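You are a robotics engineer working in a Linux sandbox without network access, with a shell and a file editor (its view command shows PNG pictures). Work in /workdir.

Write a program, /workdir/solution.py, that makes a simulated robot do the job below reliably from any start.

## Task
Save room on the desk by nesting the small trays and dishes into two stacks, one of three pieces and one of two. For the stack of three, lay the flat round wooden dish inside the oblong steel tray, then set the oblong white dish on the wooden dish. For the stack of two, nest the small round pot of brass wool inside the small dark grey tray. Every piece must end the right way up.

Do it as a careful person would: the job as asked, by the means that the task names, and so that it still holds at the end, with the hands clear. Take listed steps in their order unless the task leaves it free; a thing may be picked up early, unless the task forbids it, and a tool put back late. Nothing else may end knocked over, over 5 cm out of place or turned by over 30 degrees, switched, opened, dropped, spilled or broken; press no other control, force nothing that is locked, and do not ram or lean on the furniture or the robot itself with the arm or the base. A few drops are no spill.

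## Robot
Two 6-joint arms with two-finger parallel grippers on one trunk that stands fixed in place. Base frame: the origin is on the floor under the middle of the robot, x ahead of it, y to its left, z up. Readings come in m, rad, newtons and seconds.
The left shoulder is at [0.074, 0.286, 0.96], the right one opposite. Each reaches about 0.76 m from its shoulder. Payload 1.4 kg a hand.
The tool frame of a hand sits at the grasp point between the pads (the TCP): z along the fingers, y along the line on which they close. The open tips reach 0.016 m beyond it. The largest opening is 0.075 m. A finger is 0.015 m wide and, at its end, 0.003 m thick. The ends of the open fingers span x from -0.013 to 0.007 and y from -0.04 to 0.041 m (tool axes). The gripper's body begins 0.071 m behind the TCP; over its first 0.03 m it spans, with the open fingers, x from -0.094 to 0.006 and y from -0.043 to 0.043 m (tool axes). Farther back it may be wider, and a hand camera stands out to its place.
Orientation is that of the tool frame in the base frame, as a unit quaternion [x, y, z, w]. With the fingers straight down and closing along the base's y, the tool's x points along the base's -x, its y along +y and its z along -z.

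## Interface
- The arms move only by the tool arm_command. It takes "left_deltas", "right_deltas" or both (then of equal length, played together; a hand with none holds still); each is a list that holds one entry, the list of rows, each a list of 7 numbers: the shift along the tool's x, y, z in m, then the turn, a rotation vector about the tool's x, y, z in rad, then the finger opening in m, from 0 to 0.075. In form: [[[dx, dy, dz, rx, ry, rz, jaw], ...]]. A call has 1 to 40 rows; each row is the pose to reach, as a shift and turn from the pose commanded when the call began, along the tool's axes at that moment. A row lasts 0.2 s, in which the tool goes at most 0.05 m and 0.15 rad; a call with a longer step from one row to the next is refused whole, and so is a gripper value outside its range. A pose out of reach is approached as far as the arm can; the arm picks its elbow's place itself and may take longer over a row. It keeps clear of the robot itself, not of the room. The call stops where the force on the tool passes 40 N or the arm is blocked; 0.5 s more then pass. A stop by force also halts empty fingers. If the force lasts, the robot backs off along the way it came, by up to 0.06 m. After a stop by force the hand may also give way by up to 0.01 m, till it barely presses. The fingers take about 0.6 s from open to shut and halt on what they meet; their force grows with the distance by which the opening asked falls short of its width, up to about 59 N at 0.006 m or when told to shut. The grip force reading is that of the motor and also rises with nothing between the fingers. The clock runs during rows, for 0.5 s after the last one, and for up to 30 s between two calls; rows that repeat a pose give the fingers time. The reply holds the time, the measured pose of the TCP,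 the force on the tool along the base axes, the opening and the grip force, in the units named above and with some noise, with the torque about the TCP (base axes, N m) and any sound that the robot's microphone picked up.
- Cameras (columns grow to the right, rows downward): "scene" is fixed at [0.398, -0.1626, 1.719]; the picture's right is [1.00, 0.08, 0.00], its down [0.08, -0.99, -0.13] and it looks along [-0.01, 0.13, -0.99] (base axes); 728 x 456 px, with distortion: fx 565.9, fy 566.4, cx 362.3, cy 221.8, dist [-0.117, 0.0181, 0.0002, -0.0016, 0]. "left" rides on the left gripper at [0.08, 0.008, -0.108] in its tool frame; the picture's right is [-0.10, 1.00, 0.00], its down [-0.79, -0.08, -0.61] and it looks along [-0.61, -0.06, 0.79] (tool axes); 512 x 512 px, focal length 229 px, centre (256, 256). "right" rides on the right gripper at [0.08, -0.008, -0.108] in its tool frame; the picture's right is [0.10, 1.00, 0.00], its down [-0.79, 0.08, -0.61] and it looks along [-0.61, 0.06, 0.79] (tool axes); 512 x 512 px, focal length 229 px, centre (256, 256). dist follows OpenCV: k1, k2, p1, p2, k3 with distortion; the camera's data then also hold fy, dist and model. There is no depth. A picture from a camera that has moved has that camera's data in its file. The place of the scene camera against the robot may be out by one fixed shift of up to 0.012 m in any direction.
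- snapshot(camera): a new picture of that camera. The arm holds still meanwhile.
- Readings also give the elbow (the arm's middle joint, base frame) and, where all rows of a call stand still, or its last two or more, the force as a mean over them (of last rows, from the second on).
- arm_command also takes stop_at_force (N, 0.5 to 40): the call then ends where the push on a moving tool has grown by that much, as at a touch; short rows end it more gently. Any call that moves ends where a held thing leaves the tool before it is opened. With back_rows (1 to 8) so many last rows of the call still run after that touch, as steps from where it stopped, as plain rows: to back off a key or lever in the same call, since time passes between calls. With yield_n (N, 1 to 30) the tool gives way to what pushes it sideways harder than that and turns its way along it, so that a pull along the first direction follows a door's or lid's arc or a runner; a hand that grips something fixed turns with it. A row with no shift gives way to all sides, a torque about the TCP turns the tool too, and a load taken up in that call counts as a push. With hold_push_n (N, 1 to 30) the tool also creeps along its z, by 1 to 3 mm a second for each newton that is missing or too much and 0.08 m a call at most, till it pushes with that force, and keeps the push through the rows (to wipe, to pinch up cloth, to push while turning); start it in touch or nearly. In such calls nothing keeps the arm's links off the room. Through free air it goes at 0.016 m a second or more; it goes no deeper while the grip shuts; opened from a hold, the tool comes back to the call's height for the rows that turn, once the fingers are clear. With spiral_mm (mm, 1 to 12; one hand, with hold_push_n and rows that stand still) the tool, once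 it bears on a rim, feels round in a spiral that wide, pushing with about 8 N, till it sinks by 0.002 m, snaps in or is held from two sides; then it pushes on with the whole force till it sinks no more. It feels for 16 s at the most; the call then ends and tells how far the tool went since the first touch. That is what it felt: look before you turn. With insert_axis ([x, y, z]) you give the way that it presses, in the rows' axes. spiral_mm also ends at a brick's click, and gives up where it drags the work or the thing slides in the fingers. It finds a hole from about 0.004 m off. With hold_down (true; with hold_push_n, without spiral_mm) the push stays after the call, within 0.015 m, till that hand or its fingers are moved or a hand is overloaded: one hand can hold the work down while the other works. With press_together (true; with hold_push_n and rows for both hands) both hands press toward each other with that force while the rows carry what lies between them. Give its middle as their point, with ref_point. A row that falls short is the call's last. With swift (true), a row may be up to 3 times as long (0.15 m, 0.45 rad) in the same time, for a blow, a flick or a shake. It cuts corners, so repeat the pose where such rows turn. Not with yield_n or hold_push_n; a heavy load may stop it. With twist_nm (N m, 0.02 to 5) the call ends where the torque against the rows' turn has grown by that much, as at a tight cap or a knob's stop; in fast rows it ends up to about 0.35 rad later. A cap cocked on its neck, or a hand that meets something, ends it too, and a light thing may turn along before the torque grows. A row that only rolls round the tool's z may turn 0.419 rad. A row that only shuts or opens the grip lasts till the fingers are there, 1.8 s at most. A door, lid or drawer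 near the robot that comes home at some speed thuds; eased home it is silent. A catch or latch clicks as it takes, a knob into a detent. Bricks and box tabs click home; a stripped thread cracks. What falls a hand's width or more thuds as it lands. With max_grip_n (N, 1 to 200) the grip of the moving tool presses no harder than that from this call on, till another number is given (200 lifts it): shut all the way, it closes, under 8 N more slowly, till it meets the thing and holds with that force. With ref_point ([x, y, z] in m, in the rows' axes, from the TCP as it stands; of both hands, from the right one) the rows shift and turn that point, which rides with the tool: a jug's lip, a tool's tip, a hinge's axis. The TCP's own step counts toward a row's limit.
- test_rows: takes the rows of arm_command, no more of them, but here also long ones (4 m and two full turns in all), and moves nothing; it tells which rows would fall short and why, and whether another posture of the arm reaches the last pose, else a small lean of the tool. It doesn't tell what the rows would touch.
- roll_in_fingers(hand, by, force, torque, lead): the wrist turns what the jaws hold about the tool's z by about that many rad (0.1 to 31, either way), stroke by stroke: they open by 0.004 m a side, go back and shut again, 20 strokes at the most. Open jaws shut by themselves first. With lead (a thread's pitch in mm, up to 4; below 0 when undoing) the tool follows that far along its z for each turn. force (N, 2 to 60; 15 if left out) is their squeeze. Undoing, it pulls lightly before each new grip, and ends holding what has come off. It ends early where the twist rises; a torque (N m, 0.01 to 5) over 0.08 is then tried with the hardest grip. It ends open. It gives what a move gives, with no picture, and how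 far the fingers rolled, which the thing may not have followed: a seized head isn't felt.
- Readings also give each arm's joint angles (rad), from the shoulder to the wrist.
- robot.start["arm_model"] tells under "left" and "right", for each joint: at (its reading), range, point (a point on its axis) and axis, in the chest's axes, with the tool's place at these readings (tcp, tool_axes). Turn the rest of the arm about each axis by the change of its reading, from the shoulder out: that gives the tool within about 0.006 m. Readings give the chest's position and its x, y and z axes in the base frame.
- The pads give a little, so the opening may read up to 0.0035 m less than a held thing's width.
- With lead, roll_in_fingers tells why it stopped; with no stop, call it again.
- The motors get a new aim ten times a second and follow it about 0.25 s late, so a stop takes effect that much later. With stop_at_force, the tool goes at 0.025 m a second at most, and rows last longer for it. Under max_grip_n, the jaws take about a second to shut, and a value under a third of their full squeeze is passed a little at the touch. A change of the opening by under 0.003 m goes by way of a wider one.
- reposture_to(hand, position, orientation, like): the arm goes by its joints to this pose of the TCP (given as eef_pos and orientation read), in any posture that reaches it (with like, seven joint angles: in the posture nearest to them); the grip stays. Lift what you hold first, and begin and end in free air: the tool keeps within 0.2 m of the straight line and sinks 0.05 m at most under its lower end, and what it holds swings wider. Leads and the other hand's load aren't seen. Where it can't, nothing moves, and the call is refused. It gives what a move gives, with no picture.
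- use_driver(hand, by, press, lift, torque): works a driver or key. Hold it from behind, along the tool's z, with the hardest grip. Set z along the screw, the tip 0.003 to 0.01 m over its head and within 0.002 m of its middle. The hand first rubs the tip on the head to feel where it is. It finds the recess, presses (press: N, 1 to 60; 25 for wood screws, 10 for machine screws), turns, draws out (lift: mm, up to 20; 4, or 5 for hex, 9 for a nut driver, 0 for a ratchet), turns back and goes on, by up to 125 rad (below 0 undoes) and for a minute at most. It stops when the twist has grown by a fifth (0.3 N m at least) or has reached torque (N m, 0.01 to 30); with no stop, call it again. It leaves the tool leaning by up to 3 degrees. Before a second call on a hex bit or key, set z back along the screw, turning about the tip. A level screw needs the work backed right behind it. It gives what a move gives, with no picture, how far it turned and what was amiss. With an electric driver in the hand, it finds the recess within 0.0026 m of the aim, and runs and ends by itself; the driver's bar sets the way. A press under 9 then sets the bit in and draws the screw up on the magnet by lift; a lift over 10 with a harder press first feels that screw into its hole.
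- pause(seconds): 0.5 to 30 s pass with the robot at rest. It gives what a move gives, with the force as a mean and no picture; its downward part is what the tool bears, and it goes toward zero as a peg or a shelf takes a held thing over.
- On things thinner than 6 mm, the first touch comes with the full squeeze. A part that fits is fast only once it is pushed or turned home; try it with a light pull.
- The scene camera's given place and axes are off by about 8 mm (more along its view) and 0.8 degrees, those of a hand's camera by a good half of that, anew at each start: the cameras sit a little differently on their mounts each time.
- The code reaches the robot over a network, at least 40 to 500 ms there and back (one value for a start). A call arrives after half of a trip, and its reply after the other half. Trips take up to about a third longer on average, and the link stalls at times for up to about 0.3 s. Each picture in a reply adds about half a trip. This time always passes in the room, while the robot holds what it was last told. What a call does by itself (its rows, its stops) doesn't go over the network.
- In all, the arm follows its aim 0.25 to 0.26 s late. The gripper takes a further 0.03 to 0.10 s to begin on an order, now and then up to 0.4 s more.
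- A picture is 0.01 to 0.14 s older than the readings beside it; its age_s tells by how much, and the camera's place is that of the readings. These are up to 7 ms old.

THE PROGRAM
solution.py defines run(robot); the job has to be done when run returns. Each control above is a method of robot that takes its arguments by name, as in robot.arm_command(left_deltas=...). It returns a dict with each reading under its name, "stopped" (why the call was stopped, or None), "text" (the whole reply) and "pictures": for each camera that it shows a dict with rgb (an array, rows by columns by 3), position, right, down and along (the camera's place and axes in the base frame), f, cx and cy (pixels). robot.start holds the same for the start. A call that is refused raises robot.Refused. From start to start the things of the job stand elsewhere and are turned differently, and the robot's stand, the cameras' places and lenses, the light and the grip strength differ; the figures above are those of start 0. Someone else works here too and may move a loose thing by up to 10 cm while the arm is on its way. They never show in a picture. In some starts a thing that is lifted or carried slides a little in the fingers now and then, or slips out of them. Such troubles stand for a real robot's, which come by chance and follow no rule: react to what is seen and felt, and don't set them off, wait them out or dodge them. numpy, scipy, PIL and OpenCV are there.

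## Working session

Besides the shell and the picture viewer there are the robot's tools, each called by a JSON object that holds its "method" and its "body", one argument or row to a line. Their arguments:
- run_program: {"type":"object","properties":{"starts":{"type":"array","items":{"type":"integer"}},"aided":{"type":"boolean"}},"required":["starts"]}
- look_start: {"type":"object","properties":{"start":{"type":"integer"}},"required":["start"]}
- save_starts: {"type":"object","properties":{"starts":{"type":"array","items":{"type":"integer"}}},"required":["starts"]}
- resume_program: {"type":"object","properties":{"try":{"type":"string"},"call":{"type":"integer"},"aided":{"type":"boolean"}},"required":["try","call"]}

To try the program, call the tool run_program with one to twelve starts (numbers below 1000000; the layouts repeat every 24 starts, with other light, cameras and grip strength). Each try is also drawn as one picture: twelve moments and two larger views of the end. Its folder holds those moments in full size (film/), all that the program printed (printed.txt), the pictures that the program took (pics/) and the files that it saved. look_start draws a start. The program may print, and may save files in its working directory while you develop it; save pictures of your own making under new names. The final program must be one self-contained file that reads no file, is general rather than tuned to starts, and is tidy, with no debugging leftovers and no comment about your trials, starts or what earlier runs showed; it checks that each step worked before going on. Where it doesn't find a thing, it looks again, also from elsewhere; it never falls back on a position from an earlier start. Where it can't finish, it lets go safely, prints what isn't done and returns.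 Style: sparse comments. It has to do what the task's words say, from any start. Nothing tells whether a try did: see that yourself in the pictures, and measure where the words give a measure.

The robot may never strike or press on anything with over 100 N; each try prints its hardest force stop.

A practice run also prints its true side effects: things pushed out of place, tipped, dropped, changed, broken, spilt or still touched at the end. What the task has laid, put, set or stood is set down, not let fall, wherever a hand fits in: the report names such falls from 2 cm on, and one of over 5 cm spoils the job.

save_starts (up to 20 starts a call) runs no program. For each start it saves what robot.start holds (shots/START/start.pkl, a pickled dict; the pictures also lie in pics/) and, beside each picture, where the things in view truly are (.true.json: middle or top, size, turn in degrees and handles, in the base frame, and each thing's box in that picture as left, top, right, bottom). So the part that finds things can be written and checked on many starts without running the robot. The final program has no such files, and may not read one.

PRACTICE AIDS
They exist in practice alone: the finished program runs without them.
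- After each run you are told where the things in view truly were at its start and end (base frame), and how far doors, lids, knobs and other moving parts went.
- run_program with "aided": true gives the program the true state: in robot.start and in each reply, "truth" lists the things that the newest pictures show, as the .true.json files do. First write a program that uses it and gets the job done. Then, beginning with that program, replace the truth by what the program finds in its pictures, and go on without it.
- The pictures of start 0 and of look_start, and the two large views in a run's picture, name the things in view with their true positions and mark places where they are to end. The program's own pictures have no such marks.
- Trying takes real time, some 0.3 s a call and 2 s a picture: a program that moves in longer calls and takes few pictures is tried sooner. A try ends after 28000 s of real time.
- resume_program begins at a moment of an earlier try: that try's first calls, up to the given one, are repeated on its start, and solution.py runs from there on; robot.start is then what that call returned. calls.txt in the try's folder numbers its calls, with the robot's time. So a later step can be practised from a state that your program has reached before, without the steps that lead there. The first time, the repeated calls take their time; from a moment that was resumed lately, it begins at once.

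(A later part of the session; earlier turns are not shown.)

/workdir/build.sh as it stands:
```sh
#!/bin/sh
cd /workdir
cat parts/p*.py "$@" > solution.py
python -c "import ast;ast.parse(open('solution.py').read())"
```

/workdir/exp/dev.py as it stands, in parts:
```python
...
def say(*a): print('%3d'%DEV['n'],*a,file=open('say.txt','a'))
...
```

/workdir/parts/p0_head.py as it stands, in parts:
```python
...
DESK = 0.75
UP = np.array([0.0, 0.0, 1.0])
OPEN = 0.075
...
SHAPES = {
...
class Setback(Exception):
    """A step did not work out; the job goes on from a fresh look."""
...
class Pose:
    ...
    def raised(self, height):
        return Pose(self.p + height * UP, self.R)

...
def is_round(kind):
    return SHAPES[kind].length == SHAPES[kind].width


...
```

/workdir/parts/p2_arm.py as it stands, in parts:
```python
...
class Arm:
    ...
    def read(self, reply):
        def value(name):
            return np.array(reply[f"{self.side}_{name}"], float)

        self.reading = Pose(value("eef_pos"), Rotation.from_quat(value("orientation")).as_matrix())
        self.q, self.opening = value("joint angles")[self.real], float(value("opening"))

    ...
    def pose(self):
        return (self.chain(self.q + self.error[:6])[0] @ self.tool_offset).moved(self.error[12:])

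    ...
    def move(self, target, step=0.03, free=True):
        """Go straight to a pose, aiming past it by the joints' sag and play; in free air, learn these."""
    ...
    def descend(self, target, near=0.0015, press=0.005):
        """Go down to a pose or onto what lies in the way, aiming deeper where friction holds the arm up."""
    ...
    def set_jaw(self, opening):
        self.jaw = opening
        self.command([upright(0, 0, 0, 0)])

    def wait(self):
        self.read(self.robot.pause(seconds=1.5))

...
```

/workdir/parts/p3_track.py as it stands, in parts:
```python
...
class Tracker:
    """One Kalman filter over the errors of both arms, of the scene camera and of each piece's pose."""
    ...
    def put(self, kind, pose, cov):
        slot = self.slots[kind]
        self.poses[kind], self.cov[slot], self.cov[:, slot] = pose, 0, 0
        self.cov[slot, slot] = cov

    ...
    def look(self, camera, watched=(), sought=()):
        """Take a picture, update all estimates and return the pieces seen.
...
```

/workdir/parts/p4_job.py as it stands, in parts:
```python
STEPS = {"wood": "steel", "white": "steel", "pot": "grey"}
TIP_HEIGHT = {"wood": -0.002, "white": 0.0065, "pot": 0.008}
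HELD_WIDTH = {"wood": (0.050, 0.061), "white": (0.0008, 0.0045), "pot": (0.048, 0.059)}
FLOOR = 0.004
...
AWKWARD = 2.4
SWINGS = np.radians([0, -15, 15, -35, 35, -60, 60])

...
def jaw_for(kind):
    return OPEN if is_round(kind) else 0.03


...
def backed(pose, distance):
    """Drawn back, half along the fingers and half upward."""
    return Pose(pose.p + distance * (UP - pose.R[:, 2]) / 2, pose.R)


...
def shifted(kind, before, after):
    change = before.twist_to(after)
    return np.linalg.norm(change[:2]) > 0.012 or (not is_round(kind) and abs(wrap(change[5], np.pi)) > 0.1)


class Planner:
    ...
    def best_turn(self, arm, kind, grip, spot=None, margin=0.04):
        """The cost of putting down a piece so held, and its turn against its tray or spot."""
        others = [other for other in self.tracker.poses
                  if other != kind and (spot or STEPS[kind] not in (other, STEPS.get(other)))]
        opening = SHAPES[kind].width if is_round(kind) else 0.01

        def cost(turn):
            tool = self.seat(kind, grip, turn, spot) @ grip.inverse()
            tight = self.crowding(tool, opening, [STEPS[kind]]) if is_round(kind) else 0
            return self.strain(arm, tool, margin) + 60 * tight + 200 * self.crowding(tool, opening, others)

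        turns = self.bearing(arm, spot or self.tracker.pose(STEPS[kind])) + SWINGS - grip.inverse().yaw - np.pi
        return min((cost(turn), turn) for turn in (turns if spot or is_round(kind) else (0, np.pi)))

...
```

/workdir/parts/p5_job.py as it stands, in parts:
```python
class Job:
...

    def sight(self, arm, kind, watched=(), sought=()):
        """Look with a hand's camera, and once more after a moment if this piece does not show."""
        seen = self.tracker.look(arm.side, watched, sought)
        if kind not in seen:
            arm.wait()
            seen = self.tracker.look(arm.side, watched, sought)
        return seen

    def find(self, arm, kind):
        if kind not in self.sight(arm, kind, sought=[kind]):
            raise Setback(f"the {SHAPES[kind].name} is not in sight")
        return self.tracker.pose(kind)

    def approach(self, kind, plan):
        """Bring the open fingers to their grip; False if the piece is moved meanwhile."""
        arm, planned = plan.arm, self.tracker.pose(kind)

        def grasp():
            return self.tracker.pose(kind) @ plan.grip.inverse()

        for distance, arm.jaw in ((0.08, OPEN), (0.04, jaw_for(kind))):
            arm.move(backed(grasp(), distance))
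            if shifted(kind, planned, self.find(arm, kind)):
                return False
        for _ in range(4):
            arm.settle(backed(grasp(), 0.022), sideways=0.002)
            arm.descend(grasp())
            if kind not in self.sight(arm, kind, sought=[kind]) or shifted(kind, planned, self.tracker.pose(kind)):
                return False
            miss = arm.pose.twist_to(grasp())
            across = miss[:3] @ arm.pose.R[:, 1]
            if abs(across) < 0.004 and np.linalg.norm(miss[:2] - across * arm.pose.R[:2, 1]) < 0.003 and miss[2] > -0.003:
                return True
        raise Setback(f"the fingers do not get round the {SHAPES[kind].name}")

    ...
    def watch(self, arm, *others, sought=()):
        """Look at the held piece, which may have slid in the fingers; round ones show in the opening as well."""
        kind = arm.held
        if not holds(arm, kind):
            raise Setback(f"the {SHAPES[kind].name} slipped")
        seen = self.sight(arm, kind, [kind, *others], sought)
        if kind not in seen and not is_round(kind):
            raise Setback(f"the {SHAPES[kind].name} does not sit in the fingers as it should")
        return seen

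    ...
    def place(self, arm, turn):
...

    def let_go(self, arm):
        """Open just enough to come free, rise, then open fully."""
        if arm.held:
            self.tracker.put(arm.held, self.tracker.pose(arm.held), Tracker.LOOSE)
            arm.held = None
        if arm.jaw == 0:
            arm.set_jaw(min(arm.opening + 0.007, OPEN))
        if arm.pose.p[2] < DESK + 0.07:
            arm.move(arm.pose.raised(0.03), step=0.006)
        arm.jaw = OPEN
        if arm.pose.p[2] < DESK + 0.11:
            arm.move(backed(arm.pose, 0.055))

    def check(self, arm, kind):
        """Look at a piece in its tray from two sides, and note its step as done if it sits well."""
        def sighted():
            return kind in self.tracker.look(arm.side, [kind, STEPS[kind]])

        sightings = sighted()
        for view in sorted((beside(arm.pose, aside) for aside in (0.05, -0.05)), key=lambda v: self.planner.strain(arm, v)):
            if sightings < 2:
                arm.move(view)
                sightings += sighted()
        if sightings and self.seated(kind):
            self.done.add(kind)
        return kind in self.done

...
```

```bash
cd /workdir && python - <<'E'
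s=open('parts/p4_job.py').read()
s=s.replace('"white": 0.0065, "pot": 0.008}','"white": 0.007, "pot": 0.0105}').replace('"pot": (0.048, 0.059)','"pot": (0.050, 0.059)').replace('"wood": (0.050, 0.061)','"wood": (0.051, 0.061)')
s=s.replace("SWINGS = np.radians([0, -15, 15, -35, 35, -60, 60])","SWINGS = np.radians([0, -15, 15, -30, 30, -45, 45, -65, 65])")
s=s.replace("return OPEN if is_round(kind) else 0.03","return SHAPES[kind].width + 0.013 if is_round(kind) else 0.03")
s=s.replace("opening = SHAPES[kind].width if is_round(kind) else 0.01","opening = SHAPES[kind].width + 0.003 if is_round(kind) else 0.01")
s=s.replace("+ 60 * tight","+ 120 * tight")
open('parts/p4_job.py','w').write(s)
s=open('parts/p5_job.py').read()
s=s.replace('''            if kind not in self.sight(arm, kind, sought=[kind]) or shifted(kind, planned, self.tracker.pose(kind)):
                return False
''','''            if not self.shows(arm, kind) or shifted(kind, planned, self.tracker.pose(kind)):
                return False
''')
s=s.replace('''    def find(self, arm, kind):''','''    def shows(self, arm, kind):
        """Whether a piece is seen between the fingers, or can't be told because the camera sees it edge-on."""
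        ray = (arm.pose @ arm.mount).p - self.tracker.pose(kind).place(UP * SHAPES[kind].height)
        if ray[2] < 0.3 * np.linalg.norm(ray):
            self.tracker.look(arm.side, [kind])
            return True
        return kind in self.sight(arm, kind, [kind])

    def find(self, arm, kind):''')
s=s.replace('''        seen = self.sight(arm, kind, [kind, *others], sought)
        if kind not in seen and not is_round(kind):
''','''        seen = self.sight(arm, STEPS[kind] if sought else kind if kind == "white" else None, [kind, *others], sought)
        if kind not in seen and not is_round(kind):
''')
s=s.replace("        if kind not in seen:\n            arm.wait()","        if kind and kind not in seen:\n            arm.wait()")
a=s.index('    def let_go(');b=s.index('    def check(')
s=s[:a]+'''    def let_go(self, arm):
        """Open just enough to come free, rise, and open fully; what stays on the fingers is taken down again."""
        if arm.held:
            self.tracker.put(arm.held, self.tracker.pose(arm.held), Tracker.LOOSE)
            arm.held = None
        start, gap = arm.pose, min(arm.opening + 0.005, OPEN) if arm.jaw == 0 else arm.jaw
        for narrower in (0, 0.001, 0.002):
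            arm.set_jaw(gap - narrower)
            if start.p[2] < DESK + 0.07:
                arm.move(start.raised(0.03), step=0.006)
            arm.set_jaw(OPEN)
            if arm.opening > OPEN - 0.004:
                break
            arm.descend(start)
        if arm.pose.p[2] < DESK + 0.11:
            arm.move(backed(arm.pose, 0.055))

'''+s[b:]
open('parts/p5_job.py','w').write(s)
E
python exp/pl.py 0 1 6 13 15 16 18 19 | cut -c1-200
```

```text
0 wo r c2.2 t34 e0.94,0.92 d0.60,0.57 | wh l c0.3 t0 e1.35,1.46 d0.44,0.42 | po r c1.4 t28 e1.93,0.89 d0.42,0.56 4.1s
1 wo r c1.8 t28 e1.83,0.93 d0.44,0.57 | wh l c0.2 t0 e2.10,1.26 d0.27,0.45 | po r c1.6 t28 e2.20,0.93 d0.36,0.56 3.7s
6 wo r c2.2 t38 e1.43,0.75 d0.55,0.63 | wh l c0.7 t15 e1.77,1.00 d0.39,0.53 | po r c3.0 t50 e1.92,0.84 d0.52,0.67 5.7s
13 wo r c1.5 t28 e1.50,0.90 d0.50,0.55 | wh l c0.7 t-15 e1.96,1.36 d0.24,0.40 | po r c1.9 t34 e1.70,0.78 d0.49,0.60 1.8s
15 wo r c1.3 t28 e1.37,0.91 d0.52,0.57 | wh l c0.8 t15 e2.13,1.09 d0.30,0.52 | po r c2.1 t38 e2.14,0.81 d0.42,0.62 2.5s
16 SPOT [ 0.4   -0.018] | wo r c1.7 t34 e0.82,2.01 d0.61,0.44 | wh l c0.2 t0 e1.54,1.05 d0.38,0.47 | po r c1.5 t28 e1.14,0.83 d0.55,0.57 4.1s
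18 wo r c1.6 t34 e1.50,1.01 d0.53,0.59 | wh l c0.3 t8 e2.10,1.10 d0.30,0.49 | po r c2.2 t38 e2.12,0.92 d0.43,0.61 1.8s
19 wo r c1.2 t28 e0.98,1.03 d0.57,0.56 | wh l c0.8 t15 e1.97,0.80 d0.36,0.55 | po r c2.0 t38 e1.97,0.92 d0.46,0.61 3.7s
```

```bash
cd /workdir && python - <<'E'
s=open('parts/p5_job.py').read()
a=s.index('    def sight(');b=s.index('    def approach(')
s=s[:a]+'''    def sight(self, arm, watched=(), sought=()):
        """Look with a hand's camera, and once more after a moment if a sought piece does not show."""
        seen = self.tracker.look(arm.side, watched, sought)
        if set(sought) - set(seen):
            arm.wait()
            seen = self.tracker.look(arm.side, watched, sought)
        return seen

    def find(self, arm, kind):
        if kind not in self.sight(arm, sought=[kind]):
            raise Setback(f"the {SHAPES[kind].name} is not in sight")
        return self.tracker.pose(kind)

    def missing(self, arm, kind):
        """Whether a piece is not between the fingers; seen edge-on, only the grip can tell."""
        ray = (arm.pose @ arm.mount).p - self.tracker.pose(kind).place(UP * SHAPES[kind].height)
        return kind not in self.sight(arm, [kind]) and ray[2] > 0.3 * np.linalg.norm(ray)

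'''+s[b:]
s=s.replace("if not self.shows(arm, kind) or shifted","if self.missing(arm, kind) or shifted")
s=s.replace('''self.sight(arm, STEPS[kind] if sought else kind if kind == "white" else None, [kind, *others], sought)''','self.sight(arm, [kind, *others], sought)')
open('parts/p5_job.py','w').write(s)
E
./build.sh exp/dev.py; cat > sm.sh <<'E'
#!/bin/sh
# summary of runs
for d in runs/$1*; do echo "== ${d#runs/}"; grep -E "PLAN|SEATED|PRINT|MOVED|STOP|Trace|Error|NOTE" $d/say.txt | awk '/PLAN/{k=$3$4$5$6; if(k==last)next; last=k} / SEATED/{if($3==ls){print; ls=""} else ls=$3; next} {print}' | sed -E 's/ family [0-9]//; s/  */ /g; s/ cost / c/; s/PLAN //; s/SEATED/S/; s/ yaw [-0-9.]*//; s/\) \([^)]*\) true/) true/; s/\.0([,)])/\1/g; s/ tilt / t/g; s/PRINT //' | cut -c1-120 | head -${N:-24} | tr '\n' ';' ; echo; done
E
```

```text
(no output)
```

{"method": "run_program", "body": {
  "starts": [1,16,18,6,4,7],
  "aided": true
}}

```text
start 1: the program ran to its end; ended at 151 s after 97 calls; force stops 0; side effects: none; picture: runs/018_start1/film.png
truly, at the start (base frame, m): small wooden dish middle [0.504, -0.225, 0.753], turned 167.0 degrees; steel rod tray middle [0.486, 0.09, 0.76], turned -139.0 degrees; weighing dish middle [0.296, 0.142, 0.757], turned -5.0 degrees; brass wool tip cleaner middle [0.338, -0.056, 0.76], turned -119.0 degrees; small grey tray middle [0.589, -0.107, 0.757], turned -158.0 degrees; solder wire reel middle [0.315, 0.322, 0.764], turned -45.0 degrees; small copper square middle [0.449, 0.279, 0.764], turned -37.0 degrees; heatproof tile middle [0.449, 0.279, 0.756], turned -45.0 degrees; rechargeable battery middle [0.177, 0.318, 0.757], turned -45.0 degrees; mobile phone middle [0.633, 0.089, 0.754],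 turned -52.0 degrees; soldering iron lead middle [0.294, 0.443, 0.757]; soldering iron middle [0.468, 0.487, 0.788], turned -45.0 degrees; soldering iron rest middle [0.449, 0.47, 0.772], turned -45.0 degrees
truly, at the end (base frame, m): steel rod tray middle [0.486, 0.09, 0.76], turned -139.0 degrees; weighing dish middle [0.488, 0.091, 0.771], turned 41.0 degrees; brass wool tip cleaner middle [0.588, -0.106, 0.764], turned -170.0 degrees; small grey tray middle [0.589, -0.107, 0.757], turned -158.0 degrees; soldering iron lead middle [0.294, 0.443, 0.757]; solder wire reel middle [0.315, 0.322, 0.764], turned -45.0 degrees; soldering station switch middle [0.4, 0.535, 0.786], turned to -11.0 degrees (shut -11.0, open 11.0); soldering iron middle [0.468, 0.487, 0.788], turned -45.0 degrees; soldering iron rest middle [0.449, 0.47, 0.772], turned -45.0 degrees; rechargeable battery middle [0.177, 0.318, 0.757], turned -45.0 degrees; soldering station middle [0.42, 0.605, 0.797], turned -45.0 degrees; small copper square middle [0.449, 0.279, 0.764], turned -37.0 degrees; heatproof tile middle [0.449, 0.279, 0.756], turned -45.0 degrees; soldering station plug middle [0.511, 0.71, 0.842], turned -45.0 degrees; battery charger middle [0.611, 0.428, 0.763], turned -45.0 degrees; soldering station cord middle [0.509, 0.667, 0.768]
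truly, parts that move: soldering heat dial turns from 0 (shut) to 240 (open) degrees: 0 at the start, 0 to 0 on the way, 0 at the end; soldering station switch turns from -11 (shut) to 11 (open) degrees: -11 at the start, -11 to -11 on the way, -11 at the end; left contact spring slides from 0 (shut) to 4 (open) mm: -0 at the start, -0 to -0 on the way, -0 at the end; right contact spring slides from 0 (shut) to 4 (open) mm: -0 at the start, -0 to -0 on the way, -0 at the end
Both stacks are done.

start 16: the program ran to its end; ended at 196 s after 117 calls; force stops 0; side effects: none; picture: runs/018_start16/film.png
truly, at the start (base frame, m): small wooden dish middle [0.663, -0.187, 0.753], turned 155.0 degrees; steel rod tray middle [0.54, 0.156, 0.76], turned -128.0 degrees; weighing dish middle [0.382, 0.085, 0.757], turned 169.0 degrees; brass wool tip cleaner middle [0.583, -0.119, 0.76], turned 74.0 degrees; small grey tray middle [0.552, -0.01, 0.757], turned 48.0 degrees; solder wire reel middle [0.35, 0.357, 0.764], turned -45.0 degrees; rechargeable battery middle [0.177, 0.318, 0.757], turned -45.0 degrees; rechargeable battery middle [0.212, 0.353, 0.757], turned -45.0 degrees; small copper square middle [0.484, 0.315, 0.764], turned -37.0 degrees; heatproof tile middle [0.484, 0.315, 0.756], turned -45.0 degrees; soldering iron lead middle [0.329, 0.478, 0.757]; mobile phone middle [0.668, 0.124, 0.754], turned -52.0 degrees; soldering iron middle [0.503, 0.522, 0.788], turned -45.0 degrees
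truly, at the end (base frame, m): steel rod tray middle [0.54, 0.156, 0.76], turned -128.0 degrees; weighing dish middle [0.542, 0.159, 0.771], turned -128.0 degrees; brass wool tip cleaner middle [0.55, -0.009, 0.764], turned 56.0 degrees; small grey tray middle [0.552, -0.01, 0.757], turned 49.0 degrees; solder wire reel middle [0.35, 0.357, 0.764], turned -45.0 degrees; soldering iron lead middle [0.329, 0.478, 0.757]; rechargeable battery middle [0.212, 0.353, 0.757], turned -45.0 degrees; soldering iron middle [0.503, 0.522, 0.788], turned -45.0 degrees; soldering heat dial middle [0.395, 0.598, 0.79], turned to 0.0 degrees (shut 0.0, open 240.0); soldering station switch middle [0.436, 0.57, 0.786], turned to -11.0 degrees (shut -11.0, open 11.0); rechargeable battery middle [0.177, 0.318, 0.757], turned -45.0 degrees; small copper square middle [0.484, 0.315, 0.764], turned -37.0 degrees; soldering iron rest middle [0.484, 0.506, 0.772], turned -45.0 degrees; heatproof tile middle [0.484, 0.315, 0.756], turned -45.0 degrees; soldering station middle [0.456, 0.64, 0.797], turned -45.0 degrees; battery charger middle [0.647, 0.463, 0.763], turned -45.0 degrees
truly, parts that move: soldering heat dial turns from 0 (shut) to 240 (open) degrees: 0 at the start, 0 to 0 on the way, 0 at the end; soldering station switch turns from -11 (shut) to 11 (open) degrees: -11 at the start, -11 to -11 on the way, -11 at the end
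Both stacks are done.

start 18: the program ran to its end; ended at 159 s after 100 calls; force stops 0; side effects: none; picture: runs/018_start18/film.png
truly, at the start (base frame, m): small wooden dish middle [0.583, -0.192, 0.753], turned -111.0 degrees; steel rod tray middle [0.51, 0.091, 0.76], turned 137.0 degrees; weighing dish middle [0.317, 0.163, 0.757], turned 165.0 degrees; brass wool tip cleaner middle [0.458, -0.127, 0.76], turned -4.0 degrees; small grey tray middle [0.637, -0.087, 0.757], turned -143.0 degrees; solder wire reel middle [0.35, 0.357, 0.764], turned -45.0 degrees; rechargeable battery middle [0.177, 0.318, 0.757], turned -45.0 degrees; small copper square middle [0.484, 0.315, 0.764], turned -37.0 degrees; heatproof tile middle [0.484, 0.315, 0.756], turned -45.0 degrees; rechargeable battery middle [0.212, 0.353, 0.757], turned -45.0 degrees; mobile phone middle [0.668, 0.124, 0.754], turned -52.0 degrees; soldering iron lead middle [0.329, 0.478, 0.757]
truly, at the end (base frame, m): steel rod tray middle [0.512, 0.093, 0.76], turned 137.0 degrees; weighing dish middle [0.514, 0.09, 0.771], turned 137.0 degrees; brass wool tip cleaner middle [0.637, -0.087, 0.764], turned -22.0 degrees; small grey tray middle [0.637, -0.087, 0.757], turned -143.0 degrees; solder wire reel middle [0.35, 0.357, 0.764], turned -45.0 degrees; soldering iron lead middle [0.329, 0.478, 0.757]; rechargeable battery middle [0.212, 0.353, 0.757], turned -45.0 degrees; rechargeable battery middle [0.177, 0.318, 0.757], turned -45.0 degrees; soldering iron middle [0.503, 0.522, 0.788], turned -45.0 degrees; soldering heat dial middle [0.395, 0.598, 0.79], turned to 0.0 degrees (shut 0.0, open 240.0); soldering station switch middle [0.436, 0.57, 0.786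], turned to -11.0 degrees (shut -11.0, open 11.0); small copper square middle [0.484, 0.315, 0.764], turned -37.0 degrees; soldering iron rest middle [0.484, 0.506, 0.772], turned -45.0 degrees; heatproof tile middle [0.484, 0.315, 0.756], turned -45.0 degrees; soldering station middle [0.456, 0.64, 0.797], turned -45.0 degrees; battery charger middle [0.647, 0.463, 0.763], turned -45.0 degrees
truly, parts that move: soldering heat dial turns from 0 (shut) to 240 (open) degrees: 0 at the start, 0 to 0 on the way, 0 at the end; soldering station switch turns from -11 (shut) to 11 (open) degrees: -11 at the start, -11 to -11 on the way, -11 at the end
Both stacks are done.

start 6: the program ran to its end; ended at 182 s after 98 calls; force stops 0; side effects: none; picture: runs/018_start6/film.png
truly, at the start (base frame, m): small wooden dish middle [0.604, -0.16, 0.753], turned -88.0 degrees; steel rod tray middle [0.559, 0.092, 0.76], turned -45.0 degrees; weighing dish middle [0.407, 0.197, 0.757], turned -145.0 degrees; brass wool tip cleaner middle [0.501, -0.013, 0.76], turned 134.0 degrees; small grey tray middle [0.686, -0.049, 0.757], turned -45.0 degrees; rechargeable battery middle [0.212, 0.283, 0.757], turned -45.0 degrees; rechargeable battery middle [0.248, 0.318, 0.757], turned -45.0 degrees; solder wire reel middle [0.421, 0.357, 0.764], turned -45.0 degrees; rechargeable battery middle [0.283, 0.353, 0.757], turned -45.0 degrees; small copper square middle [0.555, 0.315, 0.764], turned -37.0 degrees; heatproof tile middle [0.555, 0.315, 0.756], turned -45.0 degrees; soldering iron lead middle [0.4, 0.478, 0.757]; soldering iron middle [0.574, 0.522, 0.788], turned -45.0 degrees; soldering iron rest middle [0.555, 0.506, 0.772], turned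 -45.0 degrees; mobile phone middle [0.739, 0.124, 0.754], turned -52.0 degrees
truly, at the end (base frame, m): steel rod tray middle [0.559, 0.091, 0.76], turned -45.0 degrees; weighing dish middle [0.562, 0.088, 0.771], turned 135.0 degrees; brass wool tip cleaner middle [0.684, -0.052, 0.764], turned 123.0 degrees; small grey tray middle [0.686, -0.049, 0.757], turned -45.0 degrees; rechargeable battery middle [0.283, 0.353, 0.757], turned -45.0 degrees; soldering iron lead middle [0.4, 0.478, 0.757]; rechargeable battery middle [0.248, 0.318, 0.757], turned -45.0 degrees; solder wire reel middle [0.421, 0.357, 0.764], turned -45.0 degrees; rechargeable battery middle [0.212, 0.283, 0.757], turned -45.0 degrees; soldering heat dial middle [0.466, 0.598, 0.79], turned to 0.0 degrees (shut 0.0, open 240.0); soldering station switch middle [0.506, 0.57, 0.786], turned to -11.0 degrees (shut -11.0, open 11.0); soldering iron middle [0.574, 0.522, 0.788], turned -45.0 degrees; soldering iron rest middle [0.555, 0.506, 0.772], turned -45.0 degrees; small copper square middle [0.555, 0.315, 0.764], turned -37.0 degrees; heatproof tile middle [0.555, 0.315, 0.756], turned -45.0 degrees; soldering station middle [0.527, 0.64, 0.797], turned -45.0 degrees
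truly, parts that move: soldering heat dial turns from 0 (shut) to 240 (open) degrees: 0 at the start, 0 to 0 on the way, 0 at the end; soldering station switch turns from -11 (shut) to 11 (open) degrees: -11 at the start, -11 to -11 on the way, -11 at the end
Both stacks are done.

start 4: the program ran to its end; ended at 185 s after 109 calls; force stops 0; side effects: none; picture: runs/018_start4/film.png
truly, at the start (base frame, m): small wooden dish middle [0.67, -0.202, 0.753], turned -106.0 degrees; steel rod tray middle [0.532, 0.054, 0.76], turned 145.0 degrees; weighing dish middle [0.332, 0.075, 0.757], turned -144.0 degrees; brass wool tip cleaner middle [0.462, -0.093, 0.76], turned 35.0 degrees; small grey tray middle [0.606, -0.111, 0.757], turned 166.0 degrees; rechargeable battery middle [0.177, 0.247, 0.757], turned -45.0 degrees; rechargeable battery middle [0.212, 0.283, 0.757], turned -45.0 degrees; solder wire reel middle [0.385, 0.322, 0.764], turned -45.0 degrees; rechargeable battery middle [0.248, 0.318, 0.757], turned -45.0 degrees; small copper square middle [0.52, 0.279, 0.764], turned -37.0 degrees; heatproof tile middle [0.52, 0.279, 0.756], turned -45.0 degrees; soldering iron lead middle [0.364, 0.443, 0.757]; mobile phone middle [0.704, 0.088, 0.754], turned -52.0 degrees
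truly, at the end (base frame, m): steel rod tray middle [0.53, 0.049, 0.76], turned 145.0 degrees; weighing dish middle [0.535, 0.05, 0.771], turned 146.0 degrees; brass wool tip cleaner middle [0.607, -0.111, 0.764], turned 41.0 degrees; small grey tray middle [0.606, -0.111, 0.757], turned 166.0 degrees; soldering iron lead middle [0.364, 0.443, 0.757]; rechargeable battery middle [0.248, 0.318, 0.757], turned -45.0 degrees; solder wire reel middle [0.385, 0.322, 0.764], turned -45.0 degrees; rechargeable battery middle [0.212, 0.283, 0.757], turned -45.0 degrees; soldering heat dial middle [0.43, 0.563, 0.79], turned to 0.0 degrees (shut 0.0, open 240.0); soldering station switch middle [0.471, 0.535, 0.786], turned to -11.0 degrees (shut -11.0, open 11.0); soldering iron middle [0.539, 0.487, 0.788], turned -45.0 degrees; rechargeable battery middle [0.177, 0.247, 0.757], turned -45.0 degrees; soldering iron rest middle [0.52, 0.47, 0.772], turned -45.0 degrees; soldering station middle [0.491, 0.605, 0.797], turned -45.0 degrees; small copper square middle [0.52, 0.279, 0.764], turned -37.0 degrees; heatproof tile middle [0.52, 0.279, 0.756], turned -45.0 degrees
truly, parts that move: soldering heat dial turns from 0 (shut) to 240 (open) degrees: 0 at the start, 0 to 0 on the way, 0 at the end; soldering station switch turns from -11 (shut) to 11 (open) degrees: -11 at the start, -11 to -11 on the way, -11 at the end
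Both stacks are done.

start 7: the program ran to its end; ended at 171 s after 98 calls; force stops 0; side effects: none; picture: runs/018_start7/film.png
truly, at the start (base frame, m): small wooden dish middle [0.601, -0.232, 0.753], turned 72.0 degrees; steel rod tray middle [0.48, 0.067, 0.76], turned 153.0 degrees; weighing dish middle [0.327, 0.116, 0.757], turned -153.0 degrees; brass wool tip cleaner middle [0.502, -0.177, 0.76], turned 21.0 degrees; small grey tray middle [0.607, -0.061, 0.757], turned -74.0 degrees; rechargeable battery middle [0.177, 0.247, 0.757], turned -45.0 degrees; rechargeable battery middle [0.212, 0.283, 0.757], turned -45.0 degrees; rechargeable battery middle [0.248, 0.318, 0.757], turned -45.0 degrees; solder wire reel middle [0.385, 0.322, 0.764], turned -45.0 degrees; small copper square middle [0.52, 0.279, 0.764], turned -37.0 degrees; heatproof tile middle [0.52, 0.279, 0.756], turned -45.0 degrees; soldering iron lead middle [0.364, 0.443, 0.757]
truly, at the end (base frame, m): steel rod tray middle [0.48, 0.067, 0.76], turned 153.0 degrees; weighing dish middle [0.485, 0.063, 0.771], turned 152.0 degrees; brass wool tip cleaner middle [0.606, -0.061, 0.764], turned 29.0 degrees; small grey tray middle [0.607, -0.061, 0.757], turned -74.0 degrees; soldering iron lead middle [0.364, 0.443, 0.757]; solder wire reel middle [0.385, 0.322, 0.764], turned -45.0 degrees; rechargeable battery middle [0.248, 0.318, 0.757], turned -45.0 degrees; soldering heat dial middle [0.43, 0.563, 0.79], turned to 0.0 degrees (shut 0.0, open 240.0); rechargeable battery middle [0.212, 0.283, 0.757], turned -45.0 degrees; soldering station switch middle [0.471, 0.535, 0.786], turned to -11.0 degrees (shut -11.0, open 11.0); soldering iron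 middle [0.539, 0.487, 0.788], turned -45.0 degrees; rechargeable battery middle [0.177, 0.247, 0.757], turned -45.0 degrees; soldering iron rest middle [0.52, 0.47, 0.772], turned -45.0 degrees; soldering station middle [0.491, 0.605, 0.797], turned -45.0 degrees; small copper square middle [0.52, 0.279, 0.764], turned -37.0 degrees; heatproof tile middle [0.52, 0.279, 0.756], turned -45.0 degrees
truly, parts that move: soldering heat dial turns from 0 (shut) to 240 (open) degrees: 0 at the start, 0 to 0 on the way, 0 at the end; soldering station switch turns from -11 (shut) to 11 (open) degrees: -11 at the start, -11 to -11 on the way, -11 at the end
Both stacks are done.
```

```bash
cd /workdir && ./sm.sh 018
```

```text
== 018_start1
 7 wood right t28 c1.90; 33 S wood (-1.2,0.2,4.2) true (2.2,-0.6,3.5) t0; 36 white left t0 c0.16; 67 S white (1.6,-0.5,15.6) true (-2.2,0.6,14) t6; 69 pot right t28 c1.60; 95 S pot (-1.1,1.3,4.2) true (0.6,-1.3,4) t0; 97 Both stacks are done.;
== 018_start16
 4 wood right t42 c3.10; 5 wood to spot (402,-20) right t28 c1.41; 5 wood from spot left t8 c0.25; 7 wood to spot (402,-20) right t34 c1.69; 26 MOVED wood (2,-3,-30) -1 T 0; 27 wood left t8 c0.32; 29 wood left t15 c0.54; 52 S wood (1.3,-0.1,5.2) true (-1.4,0.2,3.5) t0; 55 white left t0 c0.16; 85 S white (4.9,-0.4,15.2) true (-3.6,-0.3,14) t6; 87 pot right t28 c1.63;115 S pot (-0.3,2.2,3.6) true (-0.6,2.2,4) t0;117 Both stacks are done.;
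== 018_start18
 7 wood right t34 c1.65; 34 S wood (-0.8,2.6,4.5) true (-0.6,3.6,3.5) t0; 37 white left t8 c0.32; 66 MOVED wood (2,2,-1) 0 T 0; 66 MOVED steel (2,2,0) 0 T 0; 68 S white (-4.1,0.5,13.8) true (-3.5,0.8,14) t6; 70 pot right t38 c2.37; 98 S pot (-0.7,0.8,4.7) true (0,0,4) t0;100 Both stacks are done.;
== 018_start4
 4 wood right t38 c1.96; 10 MOVED wood (-74,-34,0) 0 T 0; 13 wood right t28 c1.48; 41 S wood (1.5,2.8,4.8) true (2.1,3.9,3.5) t0; 44 white left t15 c0.73; 75 MOVED wood (1,-4,-1) -1 T 0; 75 MOVED steel (-2,-5,0) 0 T 0; 77 S white (-4,-3,14.9) true (-3.5,-3.7,14) t6; 79 pot right t28 c1.42;107 S pot (-0.6,-0.3,4.4) true (-1,-0.2,4) t0;109 Both stacks are done.;
== 018_start6
 6 wood right t42 c2.18; 8 wood right t38 c1.89; 33 S wood (0.2,1.9,5) true (0,-2.8,3.5) t0; 36 white left t15 c0.87; 66 S white (-3.8,0.4,14.6) true (4.2,0,14) t6; 68 pot right t46 c2.82; 69 pot to spot (418,18) right t15 c0.56; 69 pot from spot right t46 c2.82; 71 pot right t46 c2.81; 96 S pot (-0.1,3,4.8) true (0.7,-3.5,4) t0; 98 Both stacks are done.;
== 018_start7
 7 wood right t22 c1.02; 30 MOVED wood (0,0,-5) 0 T 0; 32 S wood (0.8,1.6,5.4) true (1.3,1.8,3.5) t0; 35 white left t8 c0.37; 67 S white (-5.7,1.6,15) true (-6.3,1.3,14) t6; 69 pot right t34 c1.81; 96 S pot (-0,0.2,3.7) true (-0.3,-1,4) t0; 98 Both stacks are done.;
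```

```bash
cd /workdir; wc -l parts/p*.py; cat build.sh; cat parts/p0_head.py parts/p1_vision.py
```

```text
  129 parts/p0_head.py
  208 parts/p1_vision.py
  223 parts/p2_arm.py
  202 parts/p3_track.py
  162 parts/p4_job.py
  298 parts/p5_job.py
 1222 total
#!/bin/sh
cd /workdir
cat parts/p*.py "$@" > solution.py
python -c "import ast;ast.parse(open('solution.py').read())"
"""Nest the wooden dish and the white dish in the steel tray, and the brass wool pot in the grey tray."""
from collections import Counter, namedtuple
from contextlib import suppress

import cv2
import numpy as np
from scipy.linalg import block_diag
from scipy.spatial.transform import Rotation

DESK = 0.75
UP = np.array([0.0, 0.0, 1.0])
OPEN = 0.075
EDGE_NOISE = 1.5
ROUNDING = 0.002

Shape = namedtuple("Shape", "name length width corner height wall")
SHAPES = {
    "wood": Shape("wooden dish", 0.0576, 0.0576, 0.0288, 0.007, 0.0),
    "pot": Shape("brass wool pot", 0.056, 0.056, 0.028, 0.020, 0.002),
    "white": Shape("white dish", 0.125, 0.070, 0.013, 0.014, 0.003),
    "steel": Shape("steel tray", 0.130, 0.085, 0.007, 0.020, 0.003),
    "grey": Shape("grey tray", 0.085, 0.075, 0.006, 0.014, 0.003),
}


class Setback(Exception):
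    """A step did not work out; the job goes on from a fresh look."""


def rot(vector):
    return Rotation.from_rotvec(vector).as_matrix()


def rotvec(matrix):
    return Rotation.from_matrix(matrix).as_rotvec()


def nearest_rotation(matrix):
    u, _, vt = np.linalg.svd(matrix)
    return u @ vt


def ramp(value, low, high):
    return np.clip((value - low) / (high - low), 0, 1)


def wrap(angle, period=2 * np.pi):
    return (angle + period / 2) % period - period / 2


class Pose:
    def __init__(self, p, R):
        self.p, self.R = np.array(p, float), R

    def __matmul__(self, other):
        return Pose(self.place(other.p), self.R @ other.R)

    def place(self, points):
        return points @ self.R.T + self.p

    def inverse(self):
        return Pose(-self.p @ self.R, self.R.T)

    def moved(self, twist):
        return Pose(self.p + twist[:3], rot(twist[3:]) @ self.R)

    def raised(self, height):
        return Pose(self.p + height * UP, self.R)

    def twist_to(self, other):
        return np.r_[other.p - self.p, rotvec(other.R @ self.R.T)]

    @property
    def yaw(self):
        return np.arctan2(self.R[1, 0], self.R[0, 0])

    @property
    def lean(self):
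        return np.arccos(np.clip(self.R[2, 2], -1, 1))


def upright(x, y, z, yaw):
    return Pose([x, y, z], rot(UP * yaw))


def twist_at(offset):
    """Maps a twist about a point to the same twist about a point this far from it."""
    return np.block([[np.eye(3), np.cross(np.eye(3), -offset)], [np.zeros((3, 3)), np.eye(3)]])


def is_round(kind):
    return SHAPES[kind].length == SHAPES[kind].width


def outline_distance(kind, x, y):
    """Signed distance from a piece's outline, in its own axes."""
    s = SHAPES[kind]
    a, b = np.abs(x) - s.length / 2 + s.corner, np.abs(y) - s.width / 2 + s.corner
    return np.hypot(np.maximum(a, 0), np.maximum(b, 0)) + np.minimum(np.maximum(a, b), 0) - s.corner


def rim_of(s):
    a, b = s.length / 2 - s.corner, s.width / 2 - s.corner
    points, normals = [], []
    for quarter, (half, other) in enumerate([(a, b), (b, a)] * 2):
        count = int(round(2 * other / 0.004))
        side = [(half, other * ((2 * i + 1) / count - 1), 0.0) for i in range(count)]
        count = max(2, int(round(s.corner * np.pi / 2 / 0.003)))
        side += [(half, other, (i + 0.5) / count * np.pi / 2) for i in range(count)]
        x, y, angle = np.array(side).T
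        normal, turn = np.c_[np.cos(angle), np.sin(angle), 0 * angle], rot(UP * quarter * np.pi / 2)
        points.append((np.c_[x, y, 0 * x + s.height] + s.corner * normal) @ turn.T)
        normals.append(normal @ turn.T)
    return np.concatenate(points), np.concatenate(normals)


RIMS = {kind: rim_of(shape) for kind, shape in SHAPES.items()}


def outline(kind, pose, eye=None):
    """Points of a piece's visible outline and their outward normals; its pose is that of its underside."""
    points, normals = RIMS[kind][0].copy(), RIMS[kind][1]
    if eye is not None and not SHAPES[kind].wall:
        points[((pose.inverse().place(eye) - points) * normals).sum(1) > 0, 2] = ROUNDING
    return pose.place(points), normals @ pose.R.T


def hull(kind, pose):
    return pose.place(np.r_[RIMS[kind][0], RIMS[kind][0] * [1, 1, 0]])


class View:
    """A picture with its camera."""

    def __init__(self, picture):
        self.log = np.log(picture["rgb"].astype(np.float32) + 15)
        axes = np.array([picture["right"], picture["down"], picture["along"]], float).T
        self.pose = Pose(picture["position"], nearest_rotation(axes))
        self.f = np.array([picture["f"], picture.get("fy", picture["f"])])
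        self.c = np.array([picture["cx"], picture["cy"]])
        self.dist = picture.get("dist")
        self.free = np.ones(self.log.shape[:2], np.float32)
        self.desk = None

    def pixels(self, local):
        xy = local[..., :2] / np.maximum(local[..., 2:], 1e-3)
        if self.dist is not None:
            k1, k2, p1, p2, k3 = self.dist
            x, y = xy[..., :1], xy[..., 1:]
            r2 = np.minimum(x * x + y * y, 3.0)
            xy = xy * (1 + k1 * r2 + k2 * r2 ** 2 + k3 * r2 ** 3) + np.concatenate(
                [2 * p1 * x * y + p2 * (r2 + 2 * x * x), p1 * (r2 + 2 * y * y) + 2 * p2 * x * y], -1)
        return xy * self.f + self.c - 0.5

    def project(self, points):
        return self.pixels((points - self.pose.p) @ self.pose.R)

    def sample(self, uv, mask=1):
        uv = np.clip(uv, -1e4, 1e4).astype(np.float32)
        colour = cv2.remap(self.log, uv, None, cv2.INTER_LINEAR, borderMode=cv2.BORDER_REPLICATE)
        return colour, cv2.remap(self.free * mask, uv, None, cv2.INTER_LINEAR) > 0.99

    def top_down(self, centre, half, z, step, mask=1):
        n = int(half / step)
        grid = np.arange(-n, n + 1) * step
        x, y = np.meshgrid(centre[0] + grid, centre[1] + grid)
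        points = np.dstack([x, y, np.full_like(x, z)])
        return (points, *self.sample(self.project(points), mask))

    def shadow(self, points, grow=2):
        """A mask that is 0 where these points' hull hides what lies behind."""
        mask = np.ones_like(self.free)
        corners = cv2.convexHull(np.clip(self.project(points), -4000, 4000).round().astype(np.int32))
        cv2.fillConvexPoly(mask, corners, 0)
        cv2.polylines(mask, [corners], True, 0, 2 * grow + 1)
        return mask

    def find_desk_colour(self):
        _, colour, seen = self.top_down((0.5, 0.05), 0.3, DESK, 0.004)
        colour = colour[seen]
        dull = colour[np.ptp(colour, axis=1) < 0.25]
        self.desk = np.median(dull if len(dull) > 50 else self.log.reshape(-1, 3), axis=0)


def contrast(kind, colour):
    """The channel in which a piece's outline stands out."""
    return colour @ np.array([2.3, -1.7, -0.4] if kind == "wood" else [0.33, 0.34, 0.33], np.float32)


def brassy(colour):
    r, g, b = np.moveaxis(colour, -1, 0)
    return ramp(g - b, 0.2, 0.45) * ramp((g - b) - (r - g), 0.05, 0.2)


def looks_like(kind, colour):
    """How well a colour, taken against the desk's, suits the inside of a piece."""
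    r, g, b = np.moveaxis(colour, -1, 0)
    light = (r + g + b) / 3
    if kind == "wood":
        return ramp(r - g, 0.12, 0.24) * ramp(r - g, 0.65, 0.5) * ramp((r - g) - (g - b), -0.06, 0.04)
    if kind == "pot":
        return brassy(colour) * ramp(light, 1.0, 0.7)
    if kind == "white":
        return ramp(light, 0.45, 0.7) * ramp(r - b, 0.2, 0.1)
    if kind == "grey":
        return ramp(light, -0.6, -0.35) * ramp(light, 0.7, 0.45) * ramp(r - b, 0.4, 0.25)
    return ramp(light, -0.45, -0.2) * ramp(g - b, 0.4, 0.25)


Match = namedtuple("Match", "score pose scale")


def search(view, kind, centre, radius, yaws=None, scales=(1.0,), mask=1, step=0.0015):
    """The best match of an upright piece within a radius, at the centre's height."""
    s = SHAPES[kind]
    size = np.hypot(s.length, s.width) / 2 * max(scales) + 0.005
    points, colour, seen = view.top_down(centre, radius + size, centre[2] + s.height, step, mask)
    gy, gx = np.gradient(cv2.GaussianBlur(contrast(kind, colour), (0, 0), 0.0008 / step))
    valid = cv2.erode(seen.astype(np.uint8), np.ones((3, 3), np.uint8))
    thin = kind in ("grey", "steel", "pot")
    norm = 1 / (np.hypot(gx, gy) + (12 if thin else 30) * step)
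    edges = -(np.gradient(gx * norm * valid, axis=1) + np.gradient(gy * norm * valid, axis=0)).astype(np.float32)
    inside = looks_like(kind, cv2.GaussianBlur(colour, (0, 0), 0.002 / step) - view.desk)
    inside = np.where(seen, inside, 0.7).astype(np.float32)
    near = np.hypot(points[..., 0] - centre[0], points[..., 1] - centre[1]) <= radius
    x, y = np.meshgrid(*[np.arange(-int(size / step), int(size / step) + 1) * step] * 2)
    if is_round(kind):
        yaws = [0.0]
    elif yaws is None:
        yaws = np.radians(np.arange(0, 180, 3))
    best = Match(-1.0, None, 1.0)
    for scale in scales:
        for yaw in yaws:
            c, sn = np.cos(yaw) / scale, np.sin(yaw) / scale
            d = outline_distance(kind, c * x + sn * y, c * y - sn * x) * scale
            band = ramp(d, step / 2, -step / 2) - thin * ramp(d + s.wall, step / 2, -step / 2)
            band /= np.hypot(*np.gradient(band)).sum()
            core, ring = d < -0.009, (d > 0.002) & (d < 0.005)
            colouring = core / core.sum() - 0.5 * ring / ring.sum() * (not thin)
            score = np.maximum(cv2.filter2D(edges, -1, band), 0) * cv2.filter2D(inside, -1, colouring) * near
            i = np.unravel_index(np.argmax(score), score.shape)
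            if score[i] > best.score:
                best = Match(float(score[i]), upright(*points[i][:2], centre[2], yaw), scale)
    return best


def find_edges(view, kind, pose, reach, mask):
    """For each outline point in view: the point, where its edge is seen, the direction across it, its strength."""
    points, normals = outline(kind, pose, view.pose.p)
    uv = view.project(points)
    along = view.project(points + 1e-3 * np.cross(pose.R[:, 2], normals)) - uv
    along /= np.linalg.norm(along, axis=1, keepdims=True) + 1e-9
    across = np.c_[along[:, 1], -along[:, 0]]
    scale = ((uv - view.project(points - normals * 1e-3)) * across).sum(1) * 1e3
    across *= np.where(scale < 0, -1, 1)[:, None]
    shifts = np.arange(-reach - 0.5, reach + 0.51, 0.5)
    seen = np.ones(len(uv), bool)

    def strip(offset):
        line = uv[:, None] + across[:, None] * (shifts + np.reshape(offset, (-1, 1)))[..., None]
        colour, free = view.sample(np.hstack([line + side * along[:, None] for side in (-1.5, 0, 1.5)]), mask)
        seen[:] &= free.all(1)
        return colour.reshape(len(uv), 3, -1, 3).mean(1) - view.desk

    def step(offset):
        rise = contrast(kind, strip(offset - 1) - strip(offset + 1))
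        return rise / (np.abs(rise) + 0.25)

    if SHAPES[kind].wall:
        width = np.abs(scale) * SHAPES[kind].wall
        spare = np.maximum(0, 0.8 - width) / 2
        share = 0.7 if kind == "white" else 0.5
        response = share * step(spare) - (1 - share) * step(-width - spare)
        if kind == "pot":
            response *= (1 - brassy(strip(1.0))) * (1 - brassy(strip(-width / 2)))
    else:
        response = step(0.0)
    rows = np.arange(len(uv))
    i = 1 + np.argmax((response * np.exp(-0.3 * (shifts / reach) ** 2))[:, 1:-1], axis=1)
    low, peak, high = response[rows, i - 1], response[rows, i], response[rows, i + 1]
    shift = shifts[i] + 0.5 * np.clip((high - low) / np.maximum(2 * (2 * peak - low - high), 1e-6), -1, 1)
    strength = np.where(peak >= np.maximum(low, high), ramp(peak, 0.04, 0.25), 0)
    return points[seen], (uv + across * shift[:, None])[seen], across[seen], strength[seen]


Fit = namedtuple("Fit", "twist information evidence quality")


def fit(view, poses, prior, matches, masks):
    """Fit twists of the camera and of each piece to the picture, starting about their coarse matches.

    The picture's cost of twists z is z.information.z - 2 evidence.z; quality is the share of each
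    piece's visible outline that lies on an edge.
    """
    start, stiffness = view.pose, np.linalg.inv(prior)
    guesses = {kind: view.project(m.pose.place(RIMS[kind][0] * [m.scale, m.scale, 1])) for kind, m in matches.items()}

    def refine(twist, reach):
        view.pose = start.moved(twist[:6])
        terms, quality = [], {}
        for i, kind in enumerate(poses, 1):
            pose = poses[kind].moved(twist[6 * i:6 * i + 6])
            if reach:
                points, target, across, strength = find_edges(view, kind, pose, reach, masks[kind])
            else:
                points, target = np.repeat(outline(kind, pose)[0], 2, axis=0), np.repeat(guesses[kind], 2, axis=0)
                across, strength = np.tile(np.eye(2), (len(points) // 2, 1)), np.full(len(points), 0.6 / len(points))
            uv = view.project(points)
            slope = np.stack([((view.project(points + 1e-5 * e) - uv) * across).sum(1) for e in np.eye(3)], 1) * 1e5
            rows = np.zeros((len(points), len(prior)))
            rows[:, :6] = -np.c_[slope, np.cross(points - view.pose.p, slope)]
            rows[:, 6 * i:6 * i + 6] = np.c_[slope, np.cross(points - pose.p, slope)]
            miss = ((target - uv) * across).sum(1)
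            terms.append((rows, miss + rows @ twist, strength))
            quality[kind] = (strength * (np.abs(miss) < 1.2)).sum() / max(len(points), 0.25 * len(RIMS[kind][0]))
        view.pose = start
        rows, seen, strength = map(np.concatenate, zip(*terms))
        for _ in range(4):
            weight = strength / (1 + ((seen - rows @ twist) / (0.35 * reach or 1e3)) ** 2) ** 2 / EDGE_NOISE ** 2
            information, evidence = rows.T @ (rows * weight[:, None]), rows.T @ (weight * seen)
            twist = np.linalg.solve(information + stiffness, evidence)
        return Fit(twist, information, evidence, quality)

    def converge(twist, reaches):
        for reach in reaches:
            result = refine(twist, reach)
            twist = result.twist
        return result

    coarse = converge(np.zeros(len(prior)), (0, 0, 0))
    scatter = np.linalg.cholesky(np.linalg.inv(coarse.information + stiffness))
    draws = np.random.default_rng(0).normal(size=(8, len(prior)))
    results = [converge(twist, (5, 4, 3, 2.5, 2, 2)) for twist in (coarse.twist, 0 * coarse.twist)]
    for draw in draws:
        if max(min(result.quality.values()) for result in results) < 0.75:
            results.append(converge(coarse.twist + scatter @ draw, (8, 6, 4, 3, 2.5, 2, 2)))
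    return max(results, key=lambda result: sum(result.quality.values()))
```

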